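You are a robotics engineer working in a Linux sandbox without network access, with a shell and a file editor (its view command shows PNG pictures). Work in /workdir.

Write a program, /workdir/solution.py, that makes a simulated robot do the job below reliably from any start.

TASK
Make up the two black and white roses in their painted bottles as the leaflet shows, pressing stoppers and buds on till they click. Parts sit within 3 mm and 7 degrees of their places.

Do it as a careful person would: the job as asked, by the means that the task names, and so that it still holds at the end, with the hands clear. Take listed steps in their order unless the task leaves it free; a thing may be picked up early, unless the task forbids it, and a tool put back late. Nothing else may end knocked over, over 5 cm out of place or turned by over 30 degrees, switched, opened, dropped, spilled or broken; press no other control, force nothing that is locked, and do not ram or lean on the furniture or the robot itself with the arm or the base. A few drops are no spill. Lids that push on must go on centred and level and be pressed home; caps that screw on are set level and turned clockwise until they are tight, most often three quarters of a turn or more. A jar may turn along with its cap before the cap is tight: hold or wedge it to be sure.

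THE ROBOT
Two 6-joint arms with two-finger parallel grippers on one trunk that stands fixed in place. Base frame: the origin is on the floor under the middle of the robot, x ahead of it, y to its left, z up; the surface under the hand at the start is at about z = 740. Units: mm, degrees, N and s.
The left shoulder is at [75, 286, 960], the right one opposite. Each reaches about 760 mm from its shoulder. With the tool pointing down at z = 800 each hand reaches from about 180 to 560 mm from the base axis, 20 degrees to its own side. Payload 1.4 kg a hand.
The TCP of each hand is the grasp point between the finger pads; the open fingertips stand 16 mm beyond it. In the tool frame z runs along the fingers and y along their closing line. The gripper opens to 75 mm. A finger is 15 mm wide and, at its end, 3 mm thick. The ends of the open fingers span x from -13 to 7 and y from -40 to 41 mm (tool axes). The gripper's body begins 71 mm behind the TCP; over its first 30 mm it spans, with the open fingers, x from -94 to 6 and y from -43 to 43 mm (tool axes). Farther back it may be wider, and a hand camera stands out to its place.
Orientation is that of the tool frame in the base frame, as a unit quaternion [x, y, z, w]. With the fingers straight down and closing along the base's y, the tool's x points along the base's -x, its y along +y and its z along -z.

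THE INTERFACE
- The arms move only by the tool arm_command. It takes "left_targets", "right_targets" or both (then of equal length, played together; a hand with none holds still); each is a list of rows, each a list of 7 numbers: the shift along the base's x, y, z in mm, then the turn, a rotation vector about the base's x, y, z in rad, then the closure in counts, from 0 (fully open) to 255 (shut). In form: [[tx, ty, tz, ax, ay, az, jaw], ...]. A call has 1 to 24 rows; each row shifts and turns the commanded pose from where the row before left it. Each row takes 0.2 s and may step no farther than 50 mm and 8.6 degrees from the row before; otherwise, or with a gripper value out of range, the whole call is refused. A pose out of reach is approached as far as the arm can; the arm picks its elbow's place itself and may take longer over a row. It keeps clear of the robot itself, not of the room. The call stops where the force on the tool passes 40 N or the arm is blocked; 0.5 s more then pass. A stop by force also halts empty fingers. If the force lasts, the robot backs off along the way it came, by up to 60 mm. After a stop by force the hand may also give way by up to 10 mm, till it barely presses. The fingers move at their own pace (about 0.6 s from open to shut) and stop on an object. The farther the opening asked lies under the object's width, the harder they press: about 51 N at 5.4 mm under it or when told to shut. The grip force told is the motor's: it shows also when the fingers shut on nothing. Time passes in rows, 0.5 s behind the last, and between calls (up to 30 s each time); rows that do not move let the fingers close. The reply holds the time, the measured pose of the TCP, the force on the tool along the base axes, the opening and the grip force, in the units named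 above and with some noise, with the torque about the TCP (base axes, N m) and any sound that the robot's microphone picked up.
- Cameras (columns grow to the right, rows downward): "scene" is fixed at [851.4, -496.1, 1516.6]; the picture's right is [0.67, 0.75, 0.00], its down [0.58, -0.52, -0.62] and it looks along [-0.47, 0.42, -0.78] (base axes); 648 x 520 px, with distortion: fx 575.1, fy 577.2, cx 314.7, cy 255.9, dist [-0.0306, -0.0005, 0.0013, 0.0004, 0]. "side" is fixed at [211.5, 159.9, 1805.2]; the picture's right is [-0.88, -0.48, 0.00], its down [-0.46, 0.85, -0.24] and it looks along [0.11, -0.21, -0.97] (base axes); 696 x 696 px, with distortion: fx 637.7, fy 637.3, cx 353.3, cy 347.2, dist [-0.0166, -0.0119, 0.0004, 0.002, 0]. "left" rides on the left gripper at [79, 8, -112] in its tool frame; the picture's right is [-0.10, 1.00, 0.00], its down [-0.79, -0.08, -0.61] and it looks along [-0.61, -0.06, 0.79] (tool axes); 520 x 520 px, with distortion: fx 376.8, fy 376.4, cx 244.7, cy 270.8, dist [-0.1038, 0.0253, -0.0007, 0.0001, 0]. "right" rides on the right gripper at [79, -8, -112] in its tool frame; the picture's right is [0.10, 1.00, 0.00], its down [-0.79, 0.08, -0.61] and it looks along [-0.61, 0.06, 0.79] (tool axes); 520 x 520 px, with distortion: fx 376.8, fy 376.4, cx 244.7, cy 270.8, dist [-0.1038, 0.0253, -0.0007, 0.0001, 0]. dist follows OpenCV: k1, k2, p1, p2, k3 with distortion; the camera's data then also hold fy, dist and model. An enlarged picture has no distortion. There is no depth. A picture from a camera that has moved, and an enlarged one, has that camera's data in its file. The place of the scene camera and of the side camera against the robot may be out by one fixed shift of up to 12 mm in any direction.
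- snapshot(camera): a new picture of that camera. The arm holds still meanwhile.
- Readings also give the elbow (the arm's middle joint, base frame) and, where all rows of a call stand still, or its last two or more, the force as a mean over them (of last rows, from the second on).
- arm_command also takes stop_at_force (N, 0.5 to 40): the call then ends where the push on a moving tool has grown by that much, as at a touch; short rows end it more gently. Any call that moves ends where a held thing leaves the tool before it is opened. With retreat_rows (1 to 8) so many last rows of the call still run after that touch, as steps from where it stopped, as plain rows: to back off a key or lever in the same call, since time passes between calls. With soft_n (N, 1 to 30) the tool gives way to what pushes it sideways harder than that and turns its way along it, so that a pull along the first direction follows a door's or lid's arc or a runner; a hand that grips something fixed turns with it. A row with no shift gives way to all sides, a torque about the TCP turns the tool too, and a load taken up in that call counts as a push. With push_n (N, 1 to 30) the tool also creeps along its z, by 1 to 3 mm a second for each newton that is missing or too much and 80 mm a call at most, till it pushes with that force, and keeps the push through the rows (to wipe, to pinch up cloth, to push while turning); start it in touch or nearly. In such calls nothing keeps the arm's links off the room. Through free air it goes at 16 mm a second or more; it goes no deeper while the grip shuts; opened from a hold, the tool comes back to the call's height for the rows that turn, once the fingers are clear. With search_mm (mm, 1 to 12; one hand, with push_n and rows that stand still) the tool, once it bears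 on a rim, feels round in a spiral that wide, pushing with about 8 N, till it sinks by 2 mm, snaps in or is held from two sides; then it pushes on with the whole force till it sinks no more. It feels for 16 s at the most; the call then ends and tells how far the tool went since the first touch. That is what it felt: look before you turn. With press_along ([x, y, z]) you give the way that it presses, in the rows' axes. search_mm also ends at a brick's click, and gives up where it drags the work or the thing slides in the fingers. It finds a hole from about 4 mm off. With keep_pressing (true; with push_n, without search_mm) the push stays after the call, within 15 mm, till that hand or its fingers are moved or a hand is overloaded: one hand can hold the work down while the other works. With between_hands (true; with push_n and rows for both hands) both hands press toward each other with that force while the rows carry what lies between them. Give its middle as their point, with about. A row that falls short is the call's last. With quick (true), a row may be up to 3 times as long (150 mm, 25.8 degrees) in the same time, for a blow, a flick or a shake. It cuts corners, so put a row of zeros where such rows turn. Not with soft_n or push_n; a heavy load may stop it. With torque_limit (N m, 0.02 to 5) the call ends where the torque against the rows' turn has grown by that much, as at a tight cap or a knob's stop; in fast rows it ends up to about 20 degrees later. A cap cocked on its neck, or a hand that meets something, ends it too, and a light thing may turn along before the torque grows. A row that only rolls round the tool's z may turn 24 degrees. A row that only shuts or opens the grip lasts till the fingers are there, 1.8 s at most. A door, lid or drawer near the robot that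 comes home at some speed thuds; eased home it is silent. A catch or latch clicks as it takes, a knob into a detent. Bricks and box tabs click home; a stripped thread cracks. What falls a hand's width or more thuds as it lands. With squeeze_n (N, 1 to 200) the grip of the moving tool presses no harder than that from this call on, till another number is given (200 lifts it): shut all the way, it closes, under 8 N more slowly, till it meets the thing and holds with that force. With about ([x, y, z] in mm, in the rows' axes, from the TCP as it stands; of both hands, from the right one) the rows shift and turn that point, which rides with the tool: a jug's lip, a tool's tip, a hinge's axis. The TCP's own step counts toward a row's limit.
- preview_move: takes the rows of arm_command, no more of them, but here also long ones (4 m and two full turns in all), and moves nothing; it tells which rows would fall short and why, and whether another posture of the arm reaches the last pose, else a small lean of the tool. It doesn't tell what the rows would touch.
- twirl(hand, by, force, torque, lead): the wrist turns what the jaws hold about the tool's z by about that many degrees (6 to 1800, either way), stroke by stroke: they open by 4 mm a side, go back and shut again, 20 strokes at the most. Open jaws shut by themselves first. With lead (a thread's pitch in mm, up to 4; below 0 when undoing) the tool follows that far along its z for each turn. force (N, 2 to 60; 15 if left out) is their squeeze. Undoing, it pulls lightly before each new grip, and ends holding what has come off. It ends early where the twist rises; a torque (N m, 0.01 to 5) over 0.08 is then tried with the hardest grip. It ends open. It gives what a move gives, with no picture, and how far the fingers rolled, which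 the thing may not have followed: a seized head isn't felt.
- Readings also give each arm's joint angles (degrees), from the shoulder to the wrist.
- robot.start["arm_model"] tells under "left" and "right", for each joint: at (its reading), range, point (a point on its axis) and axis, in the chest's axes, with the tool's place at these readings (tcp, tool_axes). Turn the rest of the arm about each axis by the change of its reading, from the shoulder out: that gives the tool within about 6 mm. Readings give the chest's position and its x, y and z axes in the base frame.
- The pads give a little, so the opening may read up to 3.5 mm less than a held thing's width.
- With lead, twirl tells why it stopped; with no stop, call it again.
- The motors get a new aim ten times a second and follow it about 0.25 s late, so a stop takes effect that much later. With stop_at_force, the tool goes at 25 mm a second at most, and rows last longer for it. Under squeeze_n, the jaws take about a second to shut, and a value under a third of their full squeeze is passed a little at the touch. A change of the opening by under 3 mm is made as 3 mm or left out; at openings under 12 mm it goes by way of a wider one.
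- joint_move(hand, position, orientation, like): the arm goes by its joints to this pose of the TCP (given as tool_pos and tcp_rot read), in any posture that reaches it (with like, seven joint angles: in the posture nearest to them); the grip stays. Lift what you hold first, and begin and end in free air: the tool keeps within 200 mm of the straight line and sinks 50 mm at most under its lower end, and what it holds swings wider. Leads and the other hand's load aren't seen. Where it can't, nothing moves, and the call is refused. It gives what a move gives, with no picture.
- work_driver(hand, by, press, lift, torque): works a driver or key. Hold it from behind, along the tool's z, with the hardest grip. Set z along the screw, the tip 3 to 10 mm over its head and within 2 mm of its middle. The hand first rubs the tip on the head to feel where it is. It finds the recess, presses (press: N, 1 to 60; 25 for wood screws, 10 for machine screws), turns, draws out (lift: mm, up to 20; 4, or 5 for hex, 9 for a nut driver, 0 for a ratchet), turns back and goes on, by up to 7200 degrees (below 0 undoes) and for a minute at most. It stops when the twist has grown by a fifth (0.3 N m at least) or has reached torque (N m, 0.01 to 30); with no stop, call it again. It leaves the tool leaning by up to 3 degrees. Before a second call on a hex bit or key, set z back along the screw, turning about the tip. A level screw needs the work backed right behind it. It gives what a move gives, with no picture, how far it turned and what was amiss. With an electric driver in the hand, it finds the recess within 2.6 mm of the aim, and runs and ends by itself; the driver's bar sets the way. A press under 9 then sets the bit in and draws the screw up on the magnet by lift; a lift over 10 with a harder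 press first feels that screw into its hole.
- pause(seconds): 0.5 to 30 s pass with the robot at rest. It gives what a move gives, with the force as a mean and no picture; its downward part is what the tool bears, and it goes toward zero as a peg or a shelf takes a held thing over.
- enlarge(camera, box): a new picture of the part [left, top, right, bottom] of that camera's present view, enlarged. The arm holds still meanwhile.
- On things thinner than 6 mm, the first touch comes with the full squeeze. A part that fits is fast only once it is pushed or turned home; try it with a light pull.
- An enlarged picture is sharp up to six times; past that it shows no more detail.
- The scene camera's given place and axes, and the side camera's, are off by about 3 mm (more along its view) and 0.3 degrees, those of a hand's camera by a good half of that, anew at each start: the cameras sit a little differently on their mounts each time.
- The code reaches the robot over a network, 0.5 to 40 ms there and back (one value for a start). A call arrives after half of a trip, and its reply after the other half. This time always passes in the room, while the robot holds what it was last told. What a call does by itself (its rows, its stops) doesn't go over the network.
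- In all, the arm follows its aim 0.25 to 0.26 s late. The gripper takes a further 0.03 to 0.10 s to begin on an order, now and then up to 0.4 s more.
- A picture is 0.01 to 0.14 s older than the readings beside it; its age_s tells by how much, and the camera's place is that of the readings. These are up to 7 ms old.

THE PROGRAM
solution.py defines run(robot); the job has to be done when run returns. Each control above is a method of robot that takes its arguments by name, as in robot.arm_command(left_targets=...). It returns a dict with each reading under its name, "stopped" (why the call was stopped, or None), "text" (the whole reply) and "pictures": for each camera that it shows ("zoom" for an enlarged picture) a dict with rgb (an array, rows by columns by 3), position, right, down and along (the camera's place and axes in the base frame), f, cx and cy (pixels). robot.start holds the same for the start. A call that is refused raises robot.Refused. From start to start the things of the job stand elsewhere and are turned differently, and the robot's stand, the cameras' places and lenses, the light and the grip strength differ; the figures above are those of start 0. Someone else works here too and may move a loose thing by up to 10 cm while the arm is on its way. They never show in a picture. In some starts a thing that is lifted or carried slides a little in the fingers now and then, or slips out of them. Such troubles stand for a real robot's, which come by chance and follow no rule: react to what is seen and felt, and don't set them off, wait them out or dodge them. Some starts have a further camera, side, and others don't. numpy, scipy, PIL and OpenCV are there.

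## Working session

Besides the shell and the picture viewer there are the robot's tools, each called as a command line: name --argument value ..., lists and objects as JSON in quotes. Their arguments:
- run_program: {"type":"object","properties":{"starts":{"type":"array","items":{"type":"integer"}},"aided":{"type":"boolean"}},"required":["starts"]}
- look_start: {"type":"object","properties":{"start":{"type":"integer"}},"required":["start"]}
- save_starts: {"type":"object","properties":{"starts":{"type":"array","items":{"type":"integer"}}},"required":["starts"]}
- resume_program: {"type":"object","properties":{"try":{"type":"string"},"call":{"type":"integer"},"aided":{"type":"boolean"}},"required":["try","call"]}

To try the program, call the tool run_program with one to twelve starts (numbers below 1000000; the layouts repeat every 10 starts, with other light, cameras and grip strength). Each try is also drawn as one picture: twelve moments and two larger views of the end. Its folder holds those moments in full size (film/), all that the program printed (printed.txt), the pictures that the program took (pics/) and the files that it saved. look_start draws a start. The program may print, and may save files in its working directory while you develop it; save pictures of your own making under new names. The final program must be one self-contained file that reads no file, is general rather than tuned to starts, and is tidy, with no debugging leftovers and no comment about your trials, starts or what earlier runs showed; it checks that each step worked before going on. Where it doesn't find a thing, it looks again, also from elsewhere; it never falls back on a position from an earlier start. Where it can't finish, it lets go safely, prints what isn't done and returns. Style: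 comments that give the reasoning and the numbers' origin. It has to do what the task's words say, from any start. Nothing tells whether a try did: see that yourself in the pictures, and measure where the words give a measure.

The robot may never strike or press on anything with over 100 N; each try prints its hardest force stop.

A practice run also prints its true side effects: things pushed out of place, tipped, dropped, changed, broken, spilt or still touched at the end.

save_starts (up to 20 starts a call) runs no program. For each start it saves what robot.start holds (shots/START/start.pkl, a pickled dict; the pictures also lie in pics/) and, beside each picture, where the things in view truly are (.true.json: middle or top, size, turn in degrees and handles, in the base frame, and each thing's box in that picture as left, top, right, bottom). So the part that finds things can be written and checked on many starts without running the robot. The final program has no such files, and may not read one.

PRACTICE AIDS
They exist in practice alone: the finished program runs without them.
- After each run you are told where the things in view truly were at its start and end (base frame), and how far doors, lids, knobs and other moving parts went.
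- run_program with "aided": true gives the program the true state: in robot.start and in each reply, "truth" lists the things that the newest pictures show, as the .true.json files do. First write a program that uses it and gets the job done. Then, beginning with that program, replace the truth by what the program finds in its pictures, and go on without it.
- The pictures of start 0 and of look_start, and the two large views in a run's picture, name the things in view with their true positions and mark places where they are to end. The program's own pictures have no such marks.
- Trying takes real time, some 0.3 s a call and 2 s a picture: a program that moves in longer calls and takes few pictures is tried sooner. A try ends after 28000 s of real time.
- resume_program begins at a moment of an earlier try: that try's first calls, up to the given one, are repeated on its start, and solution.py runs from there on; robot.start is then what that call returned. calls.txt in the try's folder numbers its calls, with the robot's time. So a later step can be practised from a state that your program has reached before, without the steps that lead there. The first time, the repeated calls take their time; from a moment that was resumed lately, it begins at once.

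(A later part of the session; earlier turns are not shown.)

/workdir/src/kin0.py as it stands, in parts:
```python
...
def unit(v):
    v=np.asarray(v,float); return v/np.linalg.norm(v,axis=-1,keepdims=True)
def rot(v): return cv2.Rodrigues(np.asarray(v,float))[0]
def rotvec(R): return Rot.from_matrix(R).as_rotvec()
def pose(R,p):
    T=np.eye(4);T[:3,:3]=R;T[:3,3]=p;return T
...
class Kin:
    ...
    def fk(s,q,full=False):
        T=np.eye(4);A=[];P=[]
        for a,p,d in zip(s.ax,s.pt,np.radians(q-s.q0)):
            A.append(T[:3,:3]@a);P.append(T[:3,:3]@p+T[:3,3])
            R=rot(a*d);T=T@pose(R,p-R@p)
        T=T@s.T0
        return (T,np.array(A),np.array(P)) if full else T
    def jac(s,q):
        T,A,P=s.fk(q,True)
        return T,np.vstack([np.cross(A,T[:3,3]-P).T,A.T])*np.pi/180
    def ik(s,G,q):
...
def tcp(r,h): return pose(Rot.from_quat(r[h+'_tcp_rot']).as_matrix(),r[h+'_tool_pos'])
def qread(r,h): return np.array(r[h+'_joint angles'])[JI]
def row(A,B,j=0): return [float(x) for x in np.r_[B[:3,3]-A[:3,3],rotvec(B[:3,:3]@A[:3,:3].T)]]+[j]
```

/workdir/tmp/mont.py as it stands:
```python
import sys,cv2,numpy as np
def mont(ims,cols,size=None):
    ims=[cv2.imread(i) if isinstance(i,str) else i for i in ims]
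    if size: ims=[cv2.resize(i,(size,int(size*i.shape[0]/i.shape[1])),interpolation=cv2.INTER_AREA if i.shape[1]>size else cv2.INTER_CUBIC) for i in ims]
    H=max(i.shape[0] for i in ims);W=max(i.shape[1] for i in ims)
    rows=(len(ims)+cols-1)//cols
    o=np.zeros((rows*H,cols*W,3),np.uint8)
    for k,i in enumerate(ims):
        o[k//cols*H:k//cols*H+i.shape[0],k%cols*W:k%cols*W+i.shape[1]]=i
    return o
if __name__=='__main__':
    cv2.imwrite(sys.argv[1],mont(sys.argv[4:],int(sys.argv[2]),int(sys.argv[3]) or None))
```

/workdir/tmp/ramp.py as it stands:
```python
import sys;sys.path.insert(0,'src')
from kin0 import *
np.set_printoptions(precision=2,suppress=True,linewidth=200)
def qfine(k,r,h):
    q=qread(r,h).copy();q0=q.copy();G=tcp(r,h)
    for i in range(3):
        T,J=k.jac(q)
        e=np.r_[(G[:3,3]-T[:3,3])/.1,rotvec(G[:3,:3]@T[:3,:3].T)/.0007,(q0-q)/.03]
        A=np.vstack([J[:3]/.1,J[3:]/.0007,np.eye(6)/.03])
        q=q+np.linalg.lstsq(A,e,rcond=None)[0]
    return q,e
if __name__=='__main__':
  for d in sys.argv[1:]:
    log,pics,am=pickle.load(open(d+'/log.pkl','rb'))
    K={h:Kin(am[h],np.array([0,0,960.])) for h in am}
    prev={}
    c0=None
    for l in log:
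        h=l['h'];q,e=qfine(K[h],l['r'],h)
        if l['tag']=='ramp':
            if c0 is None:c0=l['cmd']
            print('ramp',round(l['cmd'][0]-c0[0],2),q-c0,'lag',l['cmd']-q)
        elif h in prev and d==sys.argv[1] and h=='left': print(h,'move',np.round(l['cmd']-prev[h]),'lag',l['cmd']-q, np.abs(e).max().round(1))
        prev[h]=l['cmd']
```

View /workdir/tmp/a.png

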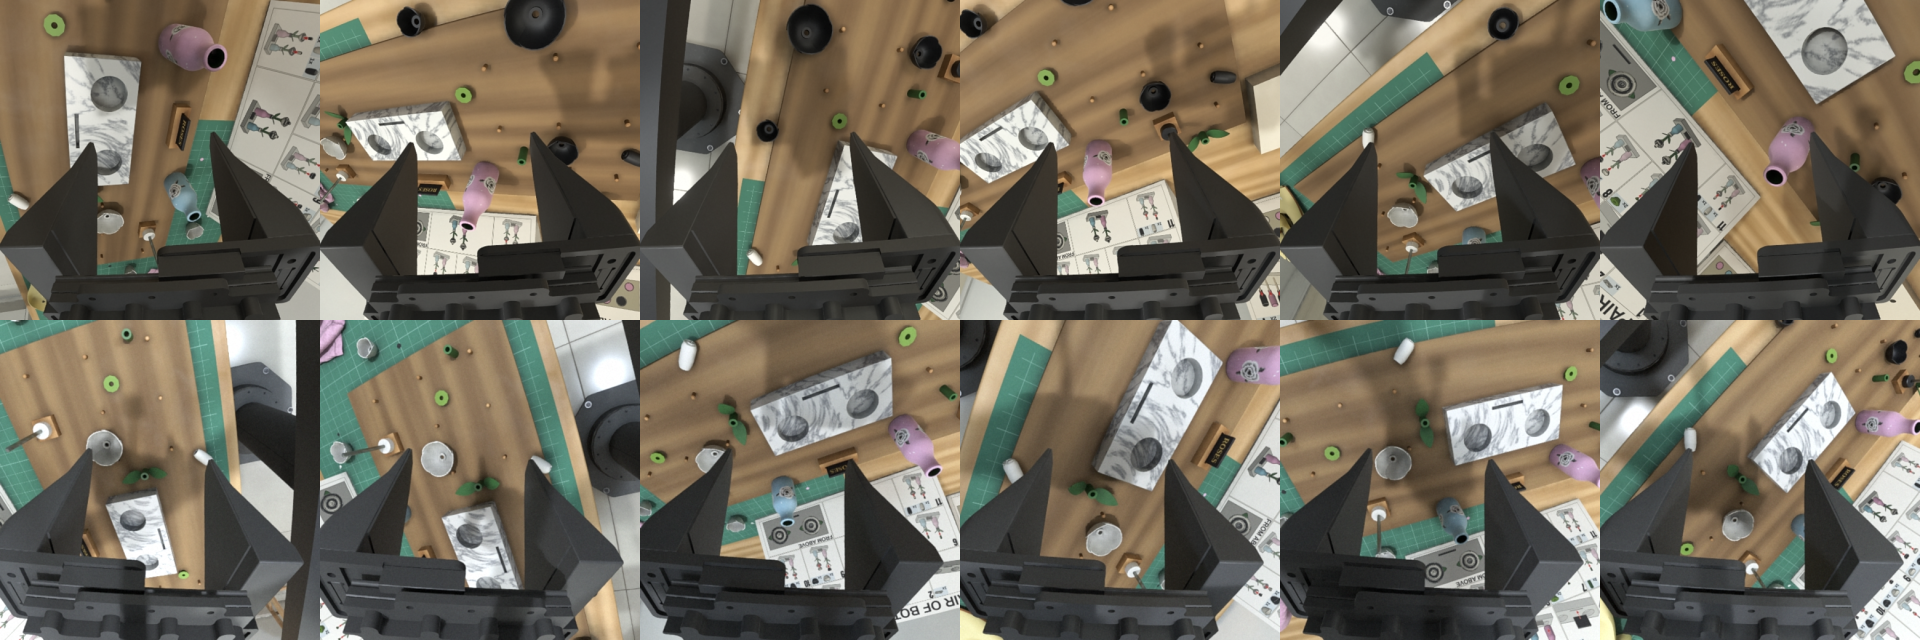

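```bash
cd /workdir; cat > tmp/ba.py <<'E'
import sys;sys.path.insert(0,'src');sys.path.insert(0,'tmp')
from kin0 import *
from ramp import qfine
from scipy.optimize import least_squares
import scipy.sparse as sp
np.set_printoptions(precision=2,suppress=True,linewidth=200)
def camT(c): return pose(Rot.from_matrix(np.array([c['right'],c['down'],c['along']]).T).as_matrix(),c['position'])
def Kmat(c): return np.array([[c['f'],0,c['cx']],[0,c.get('fy',c['f']),c['cy']],[0,0,1]])
def undist(c,uv): return cv2.undistortPointsIter(np.asarray(uv,float).reshape(-1,1,2),Kmat(c),np.asarray(c.get('dist',np.zeros(5)),float),None,None,(3,30,1e-9)).reshape(-1,2)
def main(d):
    log,pics,am=pickle.load(open(d+'/log.pkl','rb'))
    V=[l for l in log if 'pic' in l]
    cams=[l['pic'] for l in V]+[pics['scene'],pics['side']]
    masks={}
    for h in('left','right'):
        mx=np.percentile([l['pic']['rgb'].max(2) for l in V if l['h']==h],85,axis=0)
        m=(mx<115).astype(np.uint8); masks[h]=1-cv2.dilate(m,np.ones((11,11),np.uint8))
    sift=cv2.SIFT_create(contrastThreshold=0.012,enable_precise_upscale=True)
    F=[]
    for i,c in enumerate(cams):
        g=cv2.cvtColor(c['rgb'],cv2.COLOR_RGB2GRAY)
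        kp,de=sift.detectAndCompute(g,masks[V[i]['h']] if i<len(V) else None)
        de=np.sqrt(de/de.sum(1,keepdims=True))
        n=undist(c,[k.pt for k in kp]);T=camT(c)
        ray=np.c_[n,np.ones(len(n))]@T[:3,:3].T
        hit=T[:3,3]+ray*((760-T[2,3])/np.minimum(ray[:,2],-1e-3))[:,None]
        ok=(hit[:,0]>240)&(hit[:,0]<900)&(abs(hit[:,1])<650)
        F.append((n[ok],de[ok].astype(np.float32),hit[ok]))
    par={}
    def find(a):
        while par.setdefault(a,a)!=a: a=par[a]
        return a
    for i in range(len(cams)):
        for j in range(i):
            S=F[i][1]@F[j][1].T
            Dm=np.linalg.norm(F[i][2][:,None]-F[j][2][None],axis=2)
            S=np.where(Dm<90,S,0)
            b=S.argmax(1);s1=S.max(1);S2=S.copy();S2[np.arange(len(b)),b]=0;s2=S2.max(1)
            ok=(np.sqrt(np.maximum(2-2*s1,0))<.72*np.sqrt(2-2*s2))&(S.argmax(0)[b]==np.arange(len(b)))&(s1>.88)
            a=np.where(ok)[0]
            if len(a)<14:continue
            E,m=cv2.findEssentialMat(F[i][0][a],F[j][0][b[a]],np.eye(3),cv2.RANSAC,.999,1/400)
            if m is None or m.sum()<12:continue
            for x in a[m.ravel()>0]: par[find((i,x))]=find((j,b[x]))
    tr={}
    for a in list(par): tr.setdefault(find(a),[]).append(a)
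    tr=[t for t in tr.values() if len(t)>=3 and len({a[0] for a in t})==len(t)]
    ci=np.array([a[0] for t in tr for a in t]);pi=np.array([k for k,t in enumerate(tr) for a in t]);ob=np.array([F[a[0]][0][a[1]] for t in tr for a in t])
    X=np.array([np.median([F[a[0]][2][a[1]] for a in t],0) for t in tr])
    T0=np.array([camT(c) for c in cams]);R=T0[:,:3,:3].copy();p=T0[:,:3,3].copy()
    nc=len(cams);f=np.array([c['f'] for c in cams])[ci]
    sig=np.array([[.07]*3+[15]*3]*len(V)+[[.004]*3+[6]*3]*2)
    for it in range(40):
        dd=X[pi]-p[ci];Y=np.einsum('nji,nj->ni',R[ci],dd)
        r=(Y[:,:2]/Y[:,2:]-ob)*f[:,None]
        Pj=np.zeros((len(Y),2,3));Pj[:,0,0]=Pj[:,1,1]=1/Y[:,2];Pj[:,:,2]=-Y[:,:2]/Y[:,2:]**2;Pj*=f[:,None,None]
        JX=Pj@R[ci].transpose(0,2,1)
        Jw=np.cross(JX,dd[:,None,:])
        c=max(.6,30*.7**it);w=1/np.sqrt(1+(r**2).sum(1)/c**2)/.4
        vals=np.concatenate([Jw,-JX,JX],2)*w[:,None,None]
        cols=np.concatenate([ci[:,None]*6+np.arange(6),nc*6+pi[:,None]*3+np.arange(3)],1)
        J=sp.csr_matrix((vals.ravel(),(np.repeat(np.arange(2*len(Y)),9),np.repeat(cols,2,0).ravel())),shape=(2*len(Y),nc*6+3*len(X)))
        pr=np.c_[[rotvec(a@b.T) for a,b in zip(R,T0[:,:3,:3])],p-T0[:,:3,3]]
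        W=np.r_[1/sig.ravel()**2,np.full(3*len(X),1e-4)]
        H=(J.T@J+sp.diags(W)).tocsc();g=J.T@(r*w[:,None]).ravel();g[:nc*6]+=pr.ravel()*W[:nc*6]
        dx=-sp.linalg.spsolve(H,g)
        dc=dx[:nc*6].reshape(-1,6);X+=dx[nc*6:].reshape(-1,3)
        R=np.array([rot(a[:3])@b for a,b in zip(dc,R)]);p+=dc[:,3:]
    e=np.linalg.norm(r,axis=1)
    print(d,len(X),len(e),np.median(e),(e<1).mean())
    cnt=np.bincount(ci[e<1],minlength=nc);print(cnt)
    good=np.bincount(pi[e<1],minlength=len(X))>=4
    pickle.dump(dict(V=V,R=R,p=p,cnt=cnt,X=X[good],am=am,T0=T0),open(d+'/ba.pkl','wb'))
    print(np.histogram(X[good,2],np.arange(730,800,3))[0])
    print('fixed',np.degrees(pr[-2:,:3]),pr[-2:,3:])
if __name__=='__main__':
    for d in sys.argv[1:]:main(d)
E
time python3 tmp/ba.py runs/007_start6 runs/007_start1 runs/007_start14
```

```text
runs/007_start6 2006 15334 0.25797894464562077 0.8668970914308074
[279 180 103 236 249 293 317 147 226 208 302 199 238 420 330 258 404 216 256  74 204 252 183 293  73 170 104 132 436 400 271 326 378 109 215 212 159 407 224 457 285 254 348 152 120 304 191 224 316
 393 293 266  51 156]
[  0   0   1   4  20   7  17  27  47  33  64  91  41  35  29  49 435  27  24  27  24  21  17]
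fixed [[ 0.41 -0.   -0.14]
 [-0.06  0.06 -0.03]] [[ 0.82  4.24 -2.77]
 [ 2.03  8.13 -0.85]]
runs/007_start1 2029 15587 0.26979871161517854 0.8559697183550394
[317 227 119 247 224 265 297 190 217 195 275 250 268 405 329 249 402 224 220  86 214 283 198 308  93 217 105 139 357 388 237 282 388 119 228 214 177 386 252 429 323 241 329 152 114 325 229 224 330
 396 231 244  63 121]
[  0   0   0   2  16  11  11  12  30  27  42 102  59  38  32  33 270 234  27  12  26  17  17]
fixed [[-0.06  0.08 -0.04]
 [-0.04 -0.01 -0.03]] [[-0.76 -5.13 -4.64]
 [ 3.12 -4.91  1.1 ]]
runs/007_start14 2024 15724 0.2540679212766287 0.8646018824726532
[277 205 133 178 223 169 332 178 235 167 337 225 280 431 349 300 260 211 256  83 205 290 150 316 106 195 135 172 369 367 222 302 328 171 287 276 217 378 263 422 372 299 310 216 126 295 245 258 348
 346 259 192  33 296]
[  0   0   1  11  14  12  17  46  42  34  93  63  40  39  46  80 386  28  14  27  10  18  11]
fixed [[-0.08 -0.12 -0.35]
 [ 0.13  0.38 -0.23]] [[ 4.84 -4.75 -0.46]
 [12.68 -0.23  1.66]]
real	6m47.916s
user	9m9.153s
sys	0m11.287s
```

```bash
cd /workdir; cat > tmp/em.py <<'E'
import os;os.environ['OPENBLAS_NUM_THREADS']='1'
import sys;sys.path.insert(0,'src');sys.path.insert(0,'tmp')
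from kin0 import *
from ramp import qfine
from scipy.optimize import least_squares
np.set_printoptions(precision=2,suppress=True,linewidth=200)
def load(d):
    B=pickle.load(open(d+'/ba.pkl','rb'))
    K={h:Kin(B['am'][h],np.array([0,0,960.])) for h in B['am']}
    out=[]
    for i,l in enumerate(B['V']):
        h=l['h'];q,_=qfine(K[h],l['r'],h)
        out.append(dict(h=h,q=q,lag=l['cmd']-q,C=pose(B['R'][i],B['p'][i]),C0=B['T0'][i]))
    for h in K:
        X=np.mean([np.linalg.inv(K[h].fk(o['q']))@o['C0'] for o in out if o['h']==h],0)
        X[:3,:3]=Rot.from_matrix(X[:3,:3]).as_matrix()
        K[h].X=X
    return B,K,out
if __name__=='__main__':
  for d in sys.argv[1:]:
    B,K,O=load(d)
    for o in O[:52:3]:
        k=K[o['h']];T=o['C']@np.linalg.inv(k.X)
        qt=k.ik(T,o['q']);T0=k.fk(o['q'])
        print(o['h'][0],o['q'].round(),'dq',qt-o['q'],'dp',(T-T0)[:3,3].round(1),'dR',np.degrees(rotvec(T[:3,:3]@T0[:3,:3].T)).round(1))
E
python3 tmp/em.py runs/007_start6 runs/007_start1
```

```text
l [ 39.  38.  60.  72. 100. -37.] dq [ 0.92  0.25 -0.66  0.76  2.21 -0.17] dp [-0.5 -0.6  3.3] dR [ 1.9 -1.1 -0.7]
l [15. 18. 87. 68. 87. -7.] dq [ 1.17 -0.24 -0.03  0.44  2.15 -0.07] dp [-1.9 -0.1  1.5] dR [ 2.1 -0.4 -1. ]
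l [ 25.  14. 110.  54.  69.  81.] dq [ 1.11 -0.12 -0.27  0.1   2.67  0.32] dp [-0.1  0.4 -2.8] dR [ 2.3 -1.3 -0.7]
l [42. 38. 73. 80. 72. 47.] dq [ 0.9   0.1  -0.45 -0.18  2.65  0.31] dp [ 1.3  0.3 -2.9] dR [ 1.7 -2.1 -1.1]
l [29. 19. 89. 70. 85. 28.] dq [ 1.09 -0.04 -0.25  0.21  2.31  0.17] dp [0.  0.5 0. ] dR [ 2.  -1.2 -0.9]
l [32. 16. 98. 66. 82. 53.] dq [ 1.4  -0.03 -0.26  0.25  2.63  0.21] dp [-1.1  0.2 -1.2] dR [ 2.2 -1.4 -1.2]
l [ 50.  12. 107.  55. 110.  57.] dq [ 1.11  0.36 -0.21  0.31  2.59  0.09] dp [1.  0.9 0.2] dR [ 2.  -1.7 -0.7]
l [43. 21. 86. 74. 96. 34.] dq [ 1.12  0.24 -0.36  0.19  2.43  0.33] dp [ 1.  -0.2 -0. ] dR [ 1.8 -1.7 -0.8]
l [ 29.  29.  71.  82. 110. -24.] dq [ 1.16  0.18 -0.78  0.69  1.96  0.01] dp [ 0.6 -2.7  4.9] dR [ 1.7 -0.9 -1.2]
r [ 41.  16.  95.  79. 113. -16.] dq [ 0.4   1.18 -1.82  1.92  1.7  -1.28] dp [ 3.8 -1.1  5.7] dR [-2.3  0.4  1.8]
r [13. 22. 80. 80. 75. 31.] dq [ 0.87  0.85 -1.94  1.64  1.94 -1.05] dp [ 0.  -1.   1.5] dR [-1.9 -0.2  2. ]
r [ 19.  27.  82.  77.  68. -50.] dq [ 0.63  0.85 -2.08  1.97  1.87 -1.43] dp [ 1.9 -1.8  3. ] dR [-1.7 -0.4  2.2]
r [ 48. -10. 128.  44.  99. -27.] dq [ 0.16  1.05 -1.15  1.77  1.93 -2.02] dp [ 3.3 -5.3  2.4] dR [-3.1 -0.4  1.5]
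r [ 26.  16. 107.  34.  85.  47.] dq [ 0.39  0.82 -1.45  1.99  2.19 -1.76] dp [ 0.6 -4.7 -2. ] dR [-3.  -0.1  1.2]
r [ 56.  30.  68.  77. 104. -18.] dq [ 0.36  1.68 -2.51  2.57  1.92 -1.74] dp [ 3.3 -2.4  2.7] dR [-2.9 -0.5  1.9]
r [ 18.  13. 113.  47.  63.  57.] dq [ 0.8   0.43 -1.37  1.73  2.34 -1.23] dp [-0.6 -1.8 -1.3] dR [-2.4 -0.5  1.6]
r [ 21.  15. 110.  46.  72.  91.] dq [ 0.67  0.86 -1.63  2.02  2.32 -1.6 ] dp [-0.7 -2.1 -2.4] dR [-2.6 -0.2  1.8]
r [43. 25. 89. 57. 77. 68.] dq [ 0.47  1.33 -1.94  2.2   2.59 -1.68] dp [ 1.7 -4.2 -3.9] dR [-2.9 -1.   1.7]
l [ 38.  38.  60.  72. 100. -38.] dq [ 0.17 -1.43  2.16 -2.26 -0.62 -0.08] dp [-0.5 -3.3  0.4] dR [-1.4 -0.8 -0.4]
l [14. 17. 88. 68. 87. -8.] dq [-0.16 -1.04  0.99 -1.73 -0.67 -0.5 ] dp [ 2.8 -1.4  1.3] dR [-1.  -1.6 -0.4]
l [ 26.  14. 110.  53.  69.  81.] dq [-0.84 -1.11  1.19 -1.57  0.03 -0.83] dp [3.3 3.9 0.9] dR [-0.7 -1.6  0.1]
l [42. 38. 73. 80. 72. 47.] dq [-0.26 -1.22  2.05 -3.03  0.2   0.11] dp [ 4.1 -0.8 -3.1] dR [-1.3 -1.7  0.3]
l [29. 19. 89. 70. 85. 28.] dq [-0.44 -1.01  1.08 -1.97 -0.27 -0.43] dp [4.1 0.1 0.3] dR [-1.1 -1.6  0. ]
l [32. 16. 97. 66. 82. 53.] dq [-0.25 -1.02  1.13 -1.84  0.05 -0.57] dp [3.  0.3 0.1] dR [-0.9 -1.6 -0.3]
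l [ 50.  12. 107.  55. 110.  58.] dq [-0.32 -0.89  0.87 -1.44  0.02 -0.5 ] dp [ 2.7 -0.   1.1] dR [-0.9 -0.9 -0.1]
l [43. 21. 87. 73. 96. 33.] dq [-0.24 -0.89  1.16 -2.1  -0.24 -0.09] dp [ 3.3 -2.  -0.9] dR [-1.4 -1.2  0.1]
l [ 29.  29.  71.  83. 111. -24.] dq [ 0.1  -1.21  1.8  -2.58 -0.87 -0.16] dp [ 1.4 -4.  -2.6] dR [-1.7 -1.3 -0.2]
r [ 41.  15.  96.  78. 113. -16.] dq [ 0.36  0.29 -1.18  0.63 -0.64 -0.66] dp [0.6 4.3 2.5] dR [0.6 0.5 0.9]
r [14. 21. 81. 80. 75. 31.] dq [ 0.52 -0.32 -0.73  0.21 -0.32 -0.61] dp [0.1 3.5 4.8] dR [ 0.6 -0.9  1.1]
r [ 19.  27.  82.  77.  68. -50.] dq [ 0.37 -0.25 -0.67 -0.24 -0.41 -0.72] dp [3.  4.3 3.6] dR [ 0.9 -1.2  1. ]
r [ 48. -11. 128.  44. 100. -27.] dq [ 0.24  0.11 -0.88  0.67 -0.34 -1.11] dp [0.6 2.6 3.4] dR [-0.1  0.   1.4]
r [ 26.  16. 107.  34.  85.  47.] dq [ 0.13 -0.5  -0.19  0.49 -0.24 -1.19] dp [-1.5  0.3  3.6] dR [-0.1 -0.4  1.3]
r [ 56.  30.  69.  77. 104. -18.] dq [ 0.16  0.54 -1.35  0.71 -0.52 -1.14] dp [0.1 3.2 2. ] dR [0.1 0.4 1.3]
r [ 18.  13. 112.  47.  63.  57.] dq [ 0.54 -0.83 -0.21  0.36 -0.08 -0.82] dp [-2.   2.3  5. ] dR [ 0.3 -1.   1.3]
r [ 21.  16. 109.  46.  72.  91.] dq [ 0.5  -0.58 -0.29  0.49 -0.18 -0.85] dp [-2.5  2.9  4.7] dR [ 0.3 -0.6  1.3]
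r [43. 25. 89. 58. 77. 68.] dq [ 0.31  0.1  -0.77  0.65  0.03 -0.93] dp [-1.3  1.3  2.5] dR [ 0.  -0.3  1.2]
```

```bash
cd /workdir; cat > tmp/em2.py <<'E'
from em import *
def feats(k,o):
    T,A,P=k.fk(o['q'],True)
    com=[( (P[1]+P[2])/2,1.5,1),((P[2]+P[3])/2,1.0,2),((P[3]+P[4])/2,.45,3),(P[5],.4,4),(T[:3,:3]@[-35,0,-100]+T[:3,3],.8,5)]
    g=np.array([sum(np.cross((c-P[j])/1000,[0,0,-9.81*m])@A[j] for c,m,l in com if l>=j) for j in range(6)])
    return g
def fit(K,O,use):
    names=dict(off=6,base=6,tool=6,grav=6,back=6,link=4,sin=12,gain=6)
    idx={};n=0
    for h in K:
        for u in use: idx[h,u]=slice(n,n+names[u]);n+=names[u]
    A=[];b=[]
    W=np.r_[np.ones(3)/.5,np.ones(3)/.0017]
    for o in O:
        k=K[o['h']];h=o['h'];T,J=k.jac(o['q']);Tt=o['C']@np.linalg.inv(k.X)
        e=np.r_[Tt[:3,3]-T[:3,3],rotvec(Tt[:3,:3]@T[:3,:3].T)]
        a=np.zeros((6,n+1));g=feats(k,o);_,Ax,P=k.fk(o['q'],True)
        sk=lambda v:np.array([[0,-v[2],v[1]],[v[2],0,-v[0]],[-v[1],v[0],0]])
        for u in use:
            if u=='off':m=J
            if u=='base':m=np.block([[np.eye(3),-sk(T[:3,3]-P[0])*np.pi/180],[np.zeros((3,3)),np.eye(3)*np.pi/180]])
            if u=='tool':m=np.block([[T[:3,:3],np.zeros((3,3))],[np.zeros((3,3)),T[:3,:3]*np.pi/180]])
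            if u=='grav':m=J*g
            if u=='back':m=J*np.tanh(o['lag']/.3)
            if u=='gain':m=J*np.radians(o['q']-[25,20,90,60,90,0])
            if u=='sin':m=np.c_[J*np.sin(np.radians(o['q'])),J*np.cos(np.radians(o['q']))]
            if u=='link':m=np.vstack([np.array([unit(P[2]-P[1]),unit(P[3]-P[2]),unit(P[4]-P[3]),Ax[1]]).T,np.zeros((3,4))])
            a[:,idx[h,u]]=m
        a[:3,n]=(o['C'][:3,3]-[420,0,770])/100
        A.append(a*W[:,None]);b.append(e*W)
    A=np.vstack(A);b=np.concatenate(b)
    x=np.linalg.solve(A.T@A+np.eye(n+1)/3**2,A.T@b)
    r=(b-A@x).reshape(-1,6)/W;r[:,3:]*=57.3
    print(use,'rms',np.sqrt((r**2).mean(0)),'scale',x[n].round(2))
    return x,idx,r
for d in sys.argv[1:]:
    B,K,O=load(d);print(d)
    for use in (['off'],['off','base'],['off','base','tool'],['off','base','tool','grav'],['off','base','tool','back'],['off','base','tool','grav','back'],['off','base','tool','grav','back','link'],['off','base','tool','grav','back','link','gain'],['off','base','tool','grav','back','link','sin']):
        x,idx,r=fit(K,O,use)
        if len(use)==7 and use[-1]=='gain':
            for k_,s in idx.items():print('   ',k_,x[s])
E
cd tmp; sed -i "s#sys.path.insert(0,'src')#sys.path.insert(0,'/workdir/src')#" em.py ramp.py; python3 em2.py ../runs/007_start6 ../runs/007_start1 ../runs/007_start14
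```

```text
../runs/007_start6
['off'] rms [1.35 1.14 1.02 0.26 0.26 0.2 ] scale -0.48
['off', 'base'] rms [0.9  0.84 0.5  0.22 0.21 0.16] scale -0.16
['off', 'base', 'tool'] rms [0.57 0.61 0.47 0.15 0.17 0.17] scale -0.32
['off', 'base', 'tool', 'grav'] rms [0.52 0.56 0.43 0.09 0.08 0.16] scale -0.18
['off', 'base', 'tool', 'back'] rms [0.43 0.51 0.39 0.11 0.13 0.09] scale -0.34
['off', 'base', 'tool', 'grav', 'back'] rms [0.33 0.43 0.27 0.05 0.08 0.07] scale -0.08
['off', 'base', 'tool', 'grav', 'back', 'link'] rms [0.34 0.42 0.26 0.05 0.08 0.07] scale -0.52
['off', 'base', 'tool', 'grav', 'back', 'link', 'gain'] rms [0.34 0.38 0.24 0.05 0.07 0.07] scale -0.42
    ('left', 'off') [ 0.36 -0.32  0.89 -0.24  1.96 -0.04]
    ('left', 'base') [ 0.39 -1.6   1.75 -0.09 -1.07 -0.36]
    ('left', 'tool') [ 1.97 -0.35 -0.57  0.14 -0.07  0.31]
    ('left', 'grav') [ 0.    0.14 -0.12  0.98  1.08 -1.49]
    ('left', 'back') [-0.15 -0.08 -0.02 -0.04 -0.07 -0.08]
    ('left', 'link') [0.5  0.71 0.04 0.56]
    ('left', 'gain') [-0.31 -0.52  0.43  0.61  0.24  0.02]
    ('right', 'off') [ 0.06 -0.01  0.97  1.17  1.33 -0.91]
    ('right', 'base') [ 3.84  1.62  0.62 -0.24 -1.04  0.06]
    ('right', 'tool') [ 0.5   0.01 -0.6  -0.17 -0.18 -0.92]
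    ('right', 'grav') [ 0.    0.1  -0.17  0.72  0.53  1.58]
    ('right', 'back') [-0.16 -0.09 -0.05 -0.03 -0.06 -0.07]
    ('right', 'link') [ 1.44  1.6  -1.12  0.12]
    ('right', 'gain') [-0.19 -0.62 -0.06  0.04 -0.12  0.  ]
['off', 'base', 'tool', 'grav', 'back', 'link', 'sin'] rms [0.3  0.35 0.24 0.05 0.06 0.07] scale -0.44
../runs/007_start1
['off'] rms [1.48 1.48 1.35 0.31 0.23 0.21] scale -0.59
['off', 'base'] rms [1.11 1.35 0.6  0.27 0.19 0.17] scale -1.09
['off', 'base', 'tool'] rms [0.57 0.58 0.43 0.16 0.15 0.17] scale -0.7
['off', 'base', 'tool', 'grav'] rms [0.52 0.52 0.35 0.1  0.08 0.16] scale -0.51
['off', 'base', 'tool', 'back'] rms [0.41 0.44 0.36 0.13 0.11 0.08] scale -0.5
['off', 'base', 'tool', 'grav', 'back'] rms [0.35 0.35 0.26 0.07 0.07 0.08] scale -0.25
['off', 'base', 'tool', 'grav', 'back', 'link'] rms [0.34 0.33 0.26 0.07 0.07 0.08] scale 0.02
['off', 'base', 'tool', 'grav', 'back', 'link', 'gain'] rms [0.33 0.32 0.25 0.07 0.07 0.07] scale 0.09
    ('left', 'off') [-0.09  0.02  0.68 -1.78 -0.87  0.11]
    ('left', 'base') [-3.31  2.78  0.71 -0.18 -1.15  0.09]
    ('left', 'tool') [-3.54 -0.75  1.59 -0.03 -0.24  0.46]
    ('left', 'grav') [ 0.    0.1  -0.09  0.65  2.23 -2.03]
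    ('left', 'back') [-0.17 -0.07 -0.03 -0.04 -0.07 -0.08]
    ('left', 'link') [-0.03 -0.64 -1.03  0.71]
    ('left', 'gain') [-0.19 -0.53 -0.01  0.1   0.89  0.04]
    ('right', 'off') [-0.15 -0.51  1.63 -0.69 -1.06 -1.09]
    ('right', 'base') [ 2.26  3.41  1.36 -0.22 -0.75 -0.15]
    ('right', 'tool') [ 0.15 -1.02 -1.02  0.1  -0.06 -0.31]
    ('right', 'grav') [ 0.    0.1  -0.24  0.73  0.98  0.48]
    ('right', 'back') [-0.15 -0.06 -0.04 -0.03 -0.08 -0.09]
    ('right', 'link') [ 0.02 -1.06 -1.5   0.59]
    ('right', 'gain') [-0.04 -0.73 -0.12  0.07  0.19  0.03]
['off', 'base', 'tool', 'grav', 'back', 'link', 'sin'] rms [0.28 0.31 0.24 0.06 0.06 0.07] scale 0.08
../runs/007_start14
['off'] rms [2.97 3.04 3.03 0.23 0.24 0.18] scale 0.34
['off', 'base'] rms [1.26 1.2  0.58 0.19 0.17 0.17] scale -0.37
['off', 'base', 'tool'] rms [0.58 0.61 0.5  0.14 0.16 0.16] scale -0.82
['off', 'base', 'tool', 'grav'] rms [0.52 0.54 0.4  0.09 0.09 0.15] scale -0.59
['off', 'base', 'tool', 'back'] rms [0.46 0.46 0.36 0.11 0.12 0.08] scale -0.63
['off', 'base', 'tool', 'grav', 'back'] rms [0.34 0.41 0.33 0.07 0.08 0.07] scale -0.37
['off', 'base', 'tool', 'grav', 'back', 'link'] rms [0.26 0.41 0.28 0.07 0.07 0.07] scale 0.31
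['off', 'base', 'tool', 'grav', 'back', 'link', 'gain'] rms [0.27 0.39 0.26 0.07 0.07 0.07] scale 0.41
    ('left', 'off') [ 0.65 -0.58  0.81 -6.7   3.28  3.35]
    ('left', 'base') [-12.59   9.3    3.84   0.07  -0.2   -0.65]
    ('left', 'tool') [ 1.7  -2.08 -5.13  0.19  0.02 -1.76]
    ('left', 'grav') [ 0.    0.15 -0.23  0.95  0.07 -3.28]
    ('left', 'back') [-0.19 -0.03 -0.04 -0.04 -0.07 -0.04]
    ('left', 'link') [-3.04 -2.98 -4.62 -0.77]
    ('left', 'gain') [-0.1  -0.72  0.39  0.72 -0.47  0.02]
    ('right', 'off') [-0.14  0.72  1.03 -0.7   0.12 -0.34]
    ('right', 'base') [ 9.33 10.7   0.05 -0.07 -0.66 -0.14]
    ('right', 'tool') [-0.62 -0.46 -1.51  0.06 -0.12  0.02]
    ('right', 'grav') [ 0.   -0.02 -0.1   0.6   0.4  -0.08]
    ('right', 'back') [-0.21 -0.07 -0.05 -0.04 -0.06 -0.06]
    ('right', 'link') [ 0.04 -0.51 -1.82  0.34]
    ('right', 'gain') [-0.09  0.05 -0.3  -0.09 -0.17 -0.03]
['off', 'base', 'tool', 'grav', 'back', 'link', 'sin'] rms [0.24 0.36 0.26 0.07 0.06 0.07] scale 0.37
```

```bash
cd /workdir
cat > tmp/e2.py <<'E'
def run(robot):
    st=robot.start
    K={h:Kin(st['arm_model'][h],np.array([0,0,960.])) for h in('left','right')}
    cmd={h:qread(st,h) for h in K}
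    jaw={h:0 for h in K}
    log=[]
    def goq(h,q,hold=1):
        k=K[h];q0=cmd[h]
        n=1
        while True:
            Ts=[k.fk(q0+(q-q0)*i/n) for i in range(n+1)]
            rows=[row(a,b,jaw[h]) for a,b in zip(Ts,Ts[1:])]
            if all(np.linalg.norm(r[:3])<40 and np.linalg.norm(r[3:6])<.13 for r in rows):break
            n+=1
        rows+=[[0]*6+[jaw[h]]]*hold
        for i in range(0,len(rows),24):
            r=robot.arm_command(**{h+'_targets':rows[i:i+24]})
            if r['stopped']:print('STOP',r['stopped'])
        cmd[h]=q.copy()
        return r
    D=np.diag([-1.,1,-1])
    def ik(h,R,p):
        G=pose(R,p);q=K[h].ik(G,np.array([20,20,90,60,90,0.]))
        print(h,q.round(),np.abs(K[h].fk(q)-G).max().round(2));return q
    goq('left',ik('left',D,[400,230,975]))
    goq('right',ik('right',rot([1.25,0,0])@rot([0,0,1.57])@D,[400,-60,1120]))
    for a in (0,-90,90,45):
        q=cmd['left'].copy();q[5]=q[0]+a
        r=goq('left',q);s=robot.snapshot(camera='right');log.append((r,s['pictures']['right']))
    for j in (0,255):
      jaw['left']=j
      for a in (0,90):
        q=cmd['left'].copy();q[5]=q[0]+a
        r=goq('left',q,4)
        c=s['pictures']['right'];d=tcp(r,'left')@[-10,0,-25,1];d=d[:3]-c['position'];u=np.array([d@c['right'],d@c['down']])/(d@c['along'])*c['f']+[c['cx'],c['cy']]
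        z=robot.enlarge(camera='right',box=[int(u[0]-80),int(u[1]-80),int(u[0]+80),int(u[1]+80)]);log.append((r,z['pictures']['zoom']))
      z=robot.enlarge(camera='left',box=[130,150,390,410])
    pickle.dump(log,open('log.pkl','wb'))
E
cat src/kin0.py tmp/e2.py > solution.py; python3 - <<'E'
import sys;sys.path.insert(0,'src')
from kin0 import *
s=pickle.load(open('shots/6/start.pkl','rb'))
k=Kin(s['arm_model']['right'],np.array([0,0,960.]));D=np.diag([-1.,1,-1])
for t in (.8,1.,1.25):
 for z in (1000,1060,1120):
  G=pose(rot([t,0,0])@rot([0,0,1.57])@D,[400,-60,z]);q=k.ik(G,np.array([20,20,90,60,90,0.]));print(t,z,q.round(),np.abs(k.fk(q)-G).max().round(2),(G@[79,-8,-112,1]).round(),(G[:3,:3]@[-.61,.06,.79]).round(2))
E
```

```text
0.8 1000 [ 24.  16.  88.  54.  49. -57.] 0.0 [ 4.080e+02 -1.950e+02  1.021e+03  1.000e+00] [-0.06  0.99 -0.11]
0.8 1060 [ 24.  18.  72.  68.  49. -57.] 0.0 [ 4.080e+02 -1.950e+02  1.081e+03  1.000e+00] [-0.06  0.99 -0.11]
0.8 1120 [ 24.  25.  46.  86.  49. -57.] 0.0 [ 4.080e+02 -1.950e+02  1.141e+03  1.000e+00] [-0.06  0.99 -0.11]
1.0 1000 [ 20.  12.  97.  42.  38. -56.] 0.0 [ 408. -197.  994.    1.] [-0.06  0.99  0.09]
1.0 1060 [ 20.  13.  83.  56.  38. -56.] 0.0 [ 4.080e+02 -1.970e+02  1.054e+03  1.000e+00] [-0.06  0.99  0.09]
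1.0 1120 [ 20.  17.  64.  71.  38. -56.] 0.0 [ 4.080e+02 -1.970e+02  1.114e+03  1.000e+00] [-0.06  0.99  0.09]
1.25 1000 [ 16.  10. 110.  21.  24. -48.] 0.0 [ 408. -191.  960.    1.] [-0.06  0.94  0.33]
1.25 1060 [ 16.   7.  99.  35.  24. -48.] 0.0 [ 4.08e+02 -1.91e+02  1.02e+03  1.00e+00] [-0.06  0.94  0.33]
1.25 1120 [ 16.   9.  84.  48.  24. -48.] 0.0 [ 4.08e+02 -1.91e+02  1.08e+03  1.00e+00] [-0.06  0.94  0.33]
```

```bash
cd /workdir; sed -i "s/\[400,230,975\]/[390,130,965]/; s/\[400,-60,1120\]/[400,-60,1050]/" tmp/e2.py; cat src/kin0.py tmp/e2.py > solution.py
```

```text
(no output)
```

run_program --starts '[6]' --aided true

```text
start 6: the program ran to its end; ended at 35 s after 21 calls; force stops 0; side effects: none; picture: runs/008_start6/film.png
truly, at the start (base frame, mm): bud bottle middle [518.0, 114.0, 806.0], turned 82.0 degrees; leaf sprig middle [573.0, 282.0, 763.0], turned -83.0 degrees; stem sleeve middle [364.0, -334.0, 763.0], turned 148.0 degrees; calyx middle [370.0, 119.0, 754.0], turned 60.0 degrees; large petal cup middle [440.0, -195.0, 762.0], turned 143.0 degrees; medium petal cup middle [460.0, 238.0, 762.0], turned -129.0 degrees; small petal cup middle [501.0, -407.0, 752.0], turned 24.0 degrees; bud bottle middle [566.0, -122.0, 796.0], turned 117.0 degrees; leaf sprig middle [392.0, -133.0, 763.0], turned -2.0 degrees; stem sleeve middle [473.0, 184.0, 763.0], turned -25.0 degrees; calyx middle [404.0, -281.0, 754.0], turned 30.0 degrees; large petal cup middle [295.0, 219.0, 762.0], turned 73.0 degrees; medium petal cup middle [643.0, -270.0, 753.0], turned -178.0 degrees; small petal cup middle [273.0, 85.0, 753.0], turned 143.0 degrees; name plate middle [545.0, -5.0, 772.0], turned -90.0 degrees; stopper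 stem middle [525.0, 235.0, 809.0], turned -90.0 degrees
truly, at the end (base frame, mm): bud bottle middle [518.0, 114.0, 806.0], turned 82.0 degrees; leaf sprig middle [573.0, 282.0, 763.0], turned -83.0 degrees; stem sleeve middle [364.0, -334.0, 763.0], turned 148.0 degrees; calyx middle [370.0, 119.0, 754.0], turned 60.0 degrees; large petal cup middle [440.0, -195.0, 762.0], turned 143.0 degrees; medium petal cup middle [460.0, 238.0, 762.0], turned -129.0 degrees; small petal cup middle [501.0, -407.0, 752.0], turned 24.0 degrees; bud bottle middle [566.0, -122.0, 796.0], turned 117.0 degrees; leaf sprig middle [392.0, -133.0, 763.0], turned -2.0 degrees; stem sleeve middle [473.0, 184.0, 763.0], turned -25.0 degrees; calyx middle [404.0, -281.0, 754.0], turned 30.0 degrees; large petal cup middle [295.0, 219.0, 762.0], turned 73.0 degrees; medium petal cup middle [643.0, -270.0, 753.0], turned -178.0 degrees; small petal cup middle [273.0, 85.0, 753.0], turned 143.0 degrees; name plate middle [545.0, -5.0, 772.0], turned -90.0 degrees; stopper stem middle [525.0, 235.0, 809.0], turned -90.0 degrees
left [24. 32. 67. 81. 90. 24.] 0.0
right [ 16.   8. 101.  32.  24. -48.] 0.0
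```

```bash
cd /workdir; d=$(ls -d runs/*|tail -1); ls $d/pics/*png; python3 tmp/mont.py tmp/a.png 4 0 $(ls $d/pics/*.png | grep -v 000_)
```

```text
runs/008_start6/pics/000_left.png
runs/008_start6/pics/000_right.png
runs/008_start6/pics/000_scene.png
runs/008_start6/pics/000_side.png
runs/008_start6/pics/005_right.png
runs/008_start6/pics/007_right.png
runs/008_start6/pics/011_right.png
runs/008_start6/pics/013_right.png
runs/008_start6/pics/016_zoom.png
runs/008_start6/pics/018_zoom.png
runs/008_start6/pics/019_zoom.png
runs/008_start6/pics/022_zoom.png
runs/008_start6/pics/024_zoom.png
runs/008_start6/pics/025_zoom.png
```

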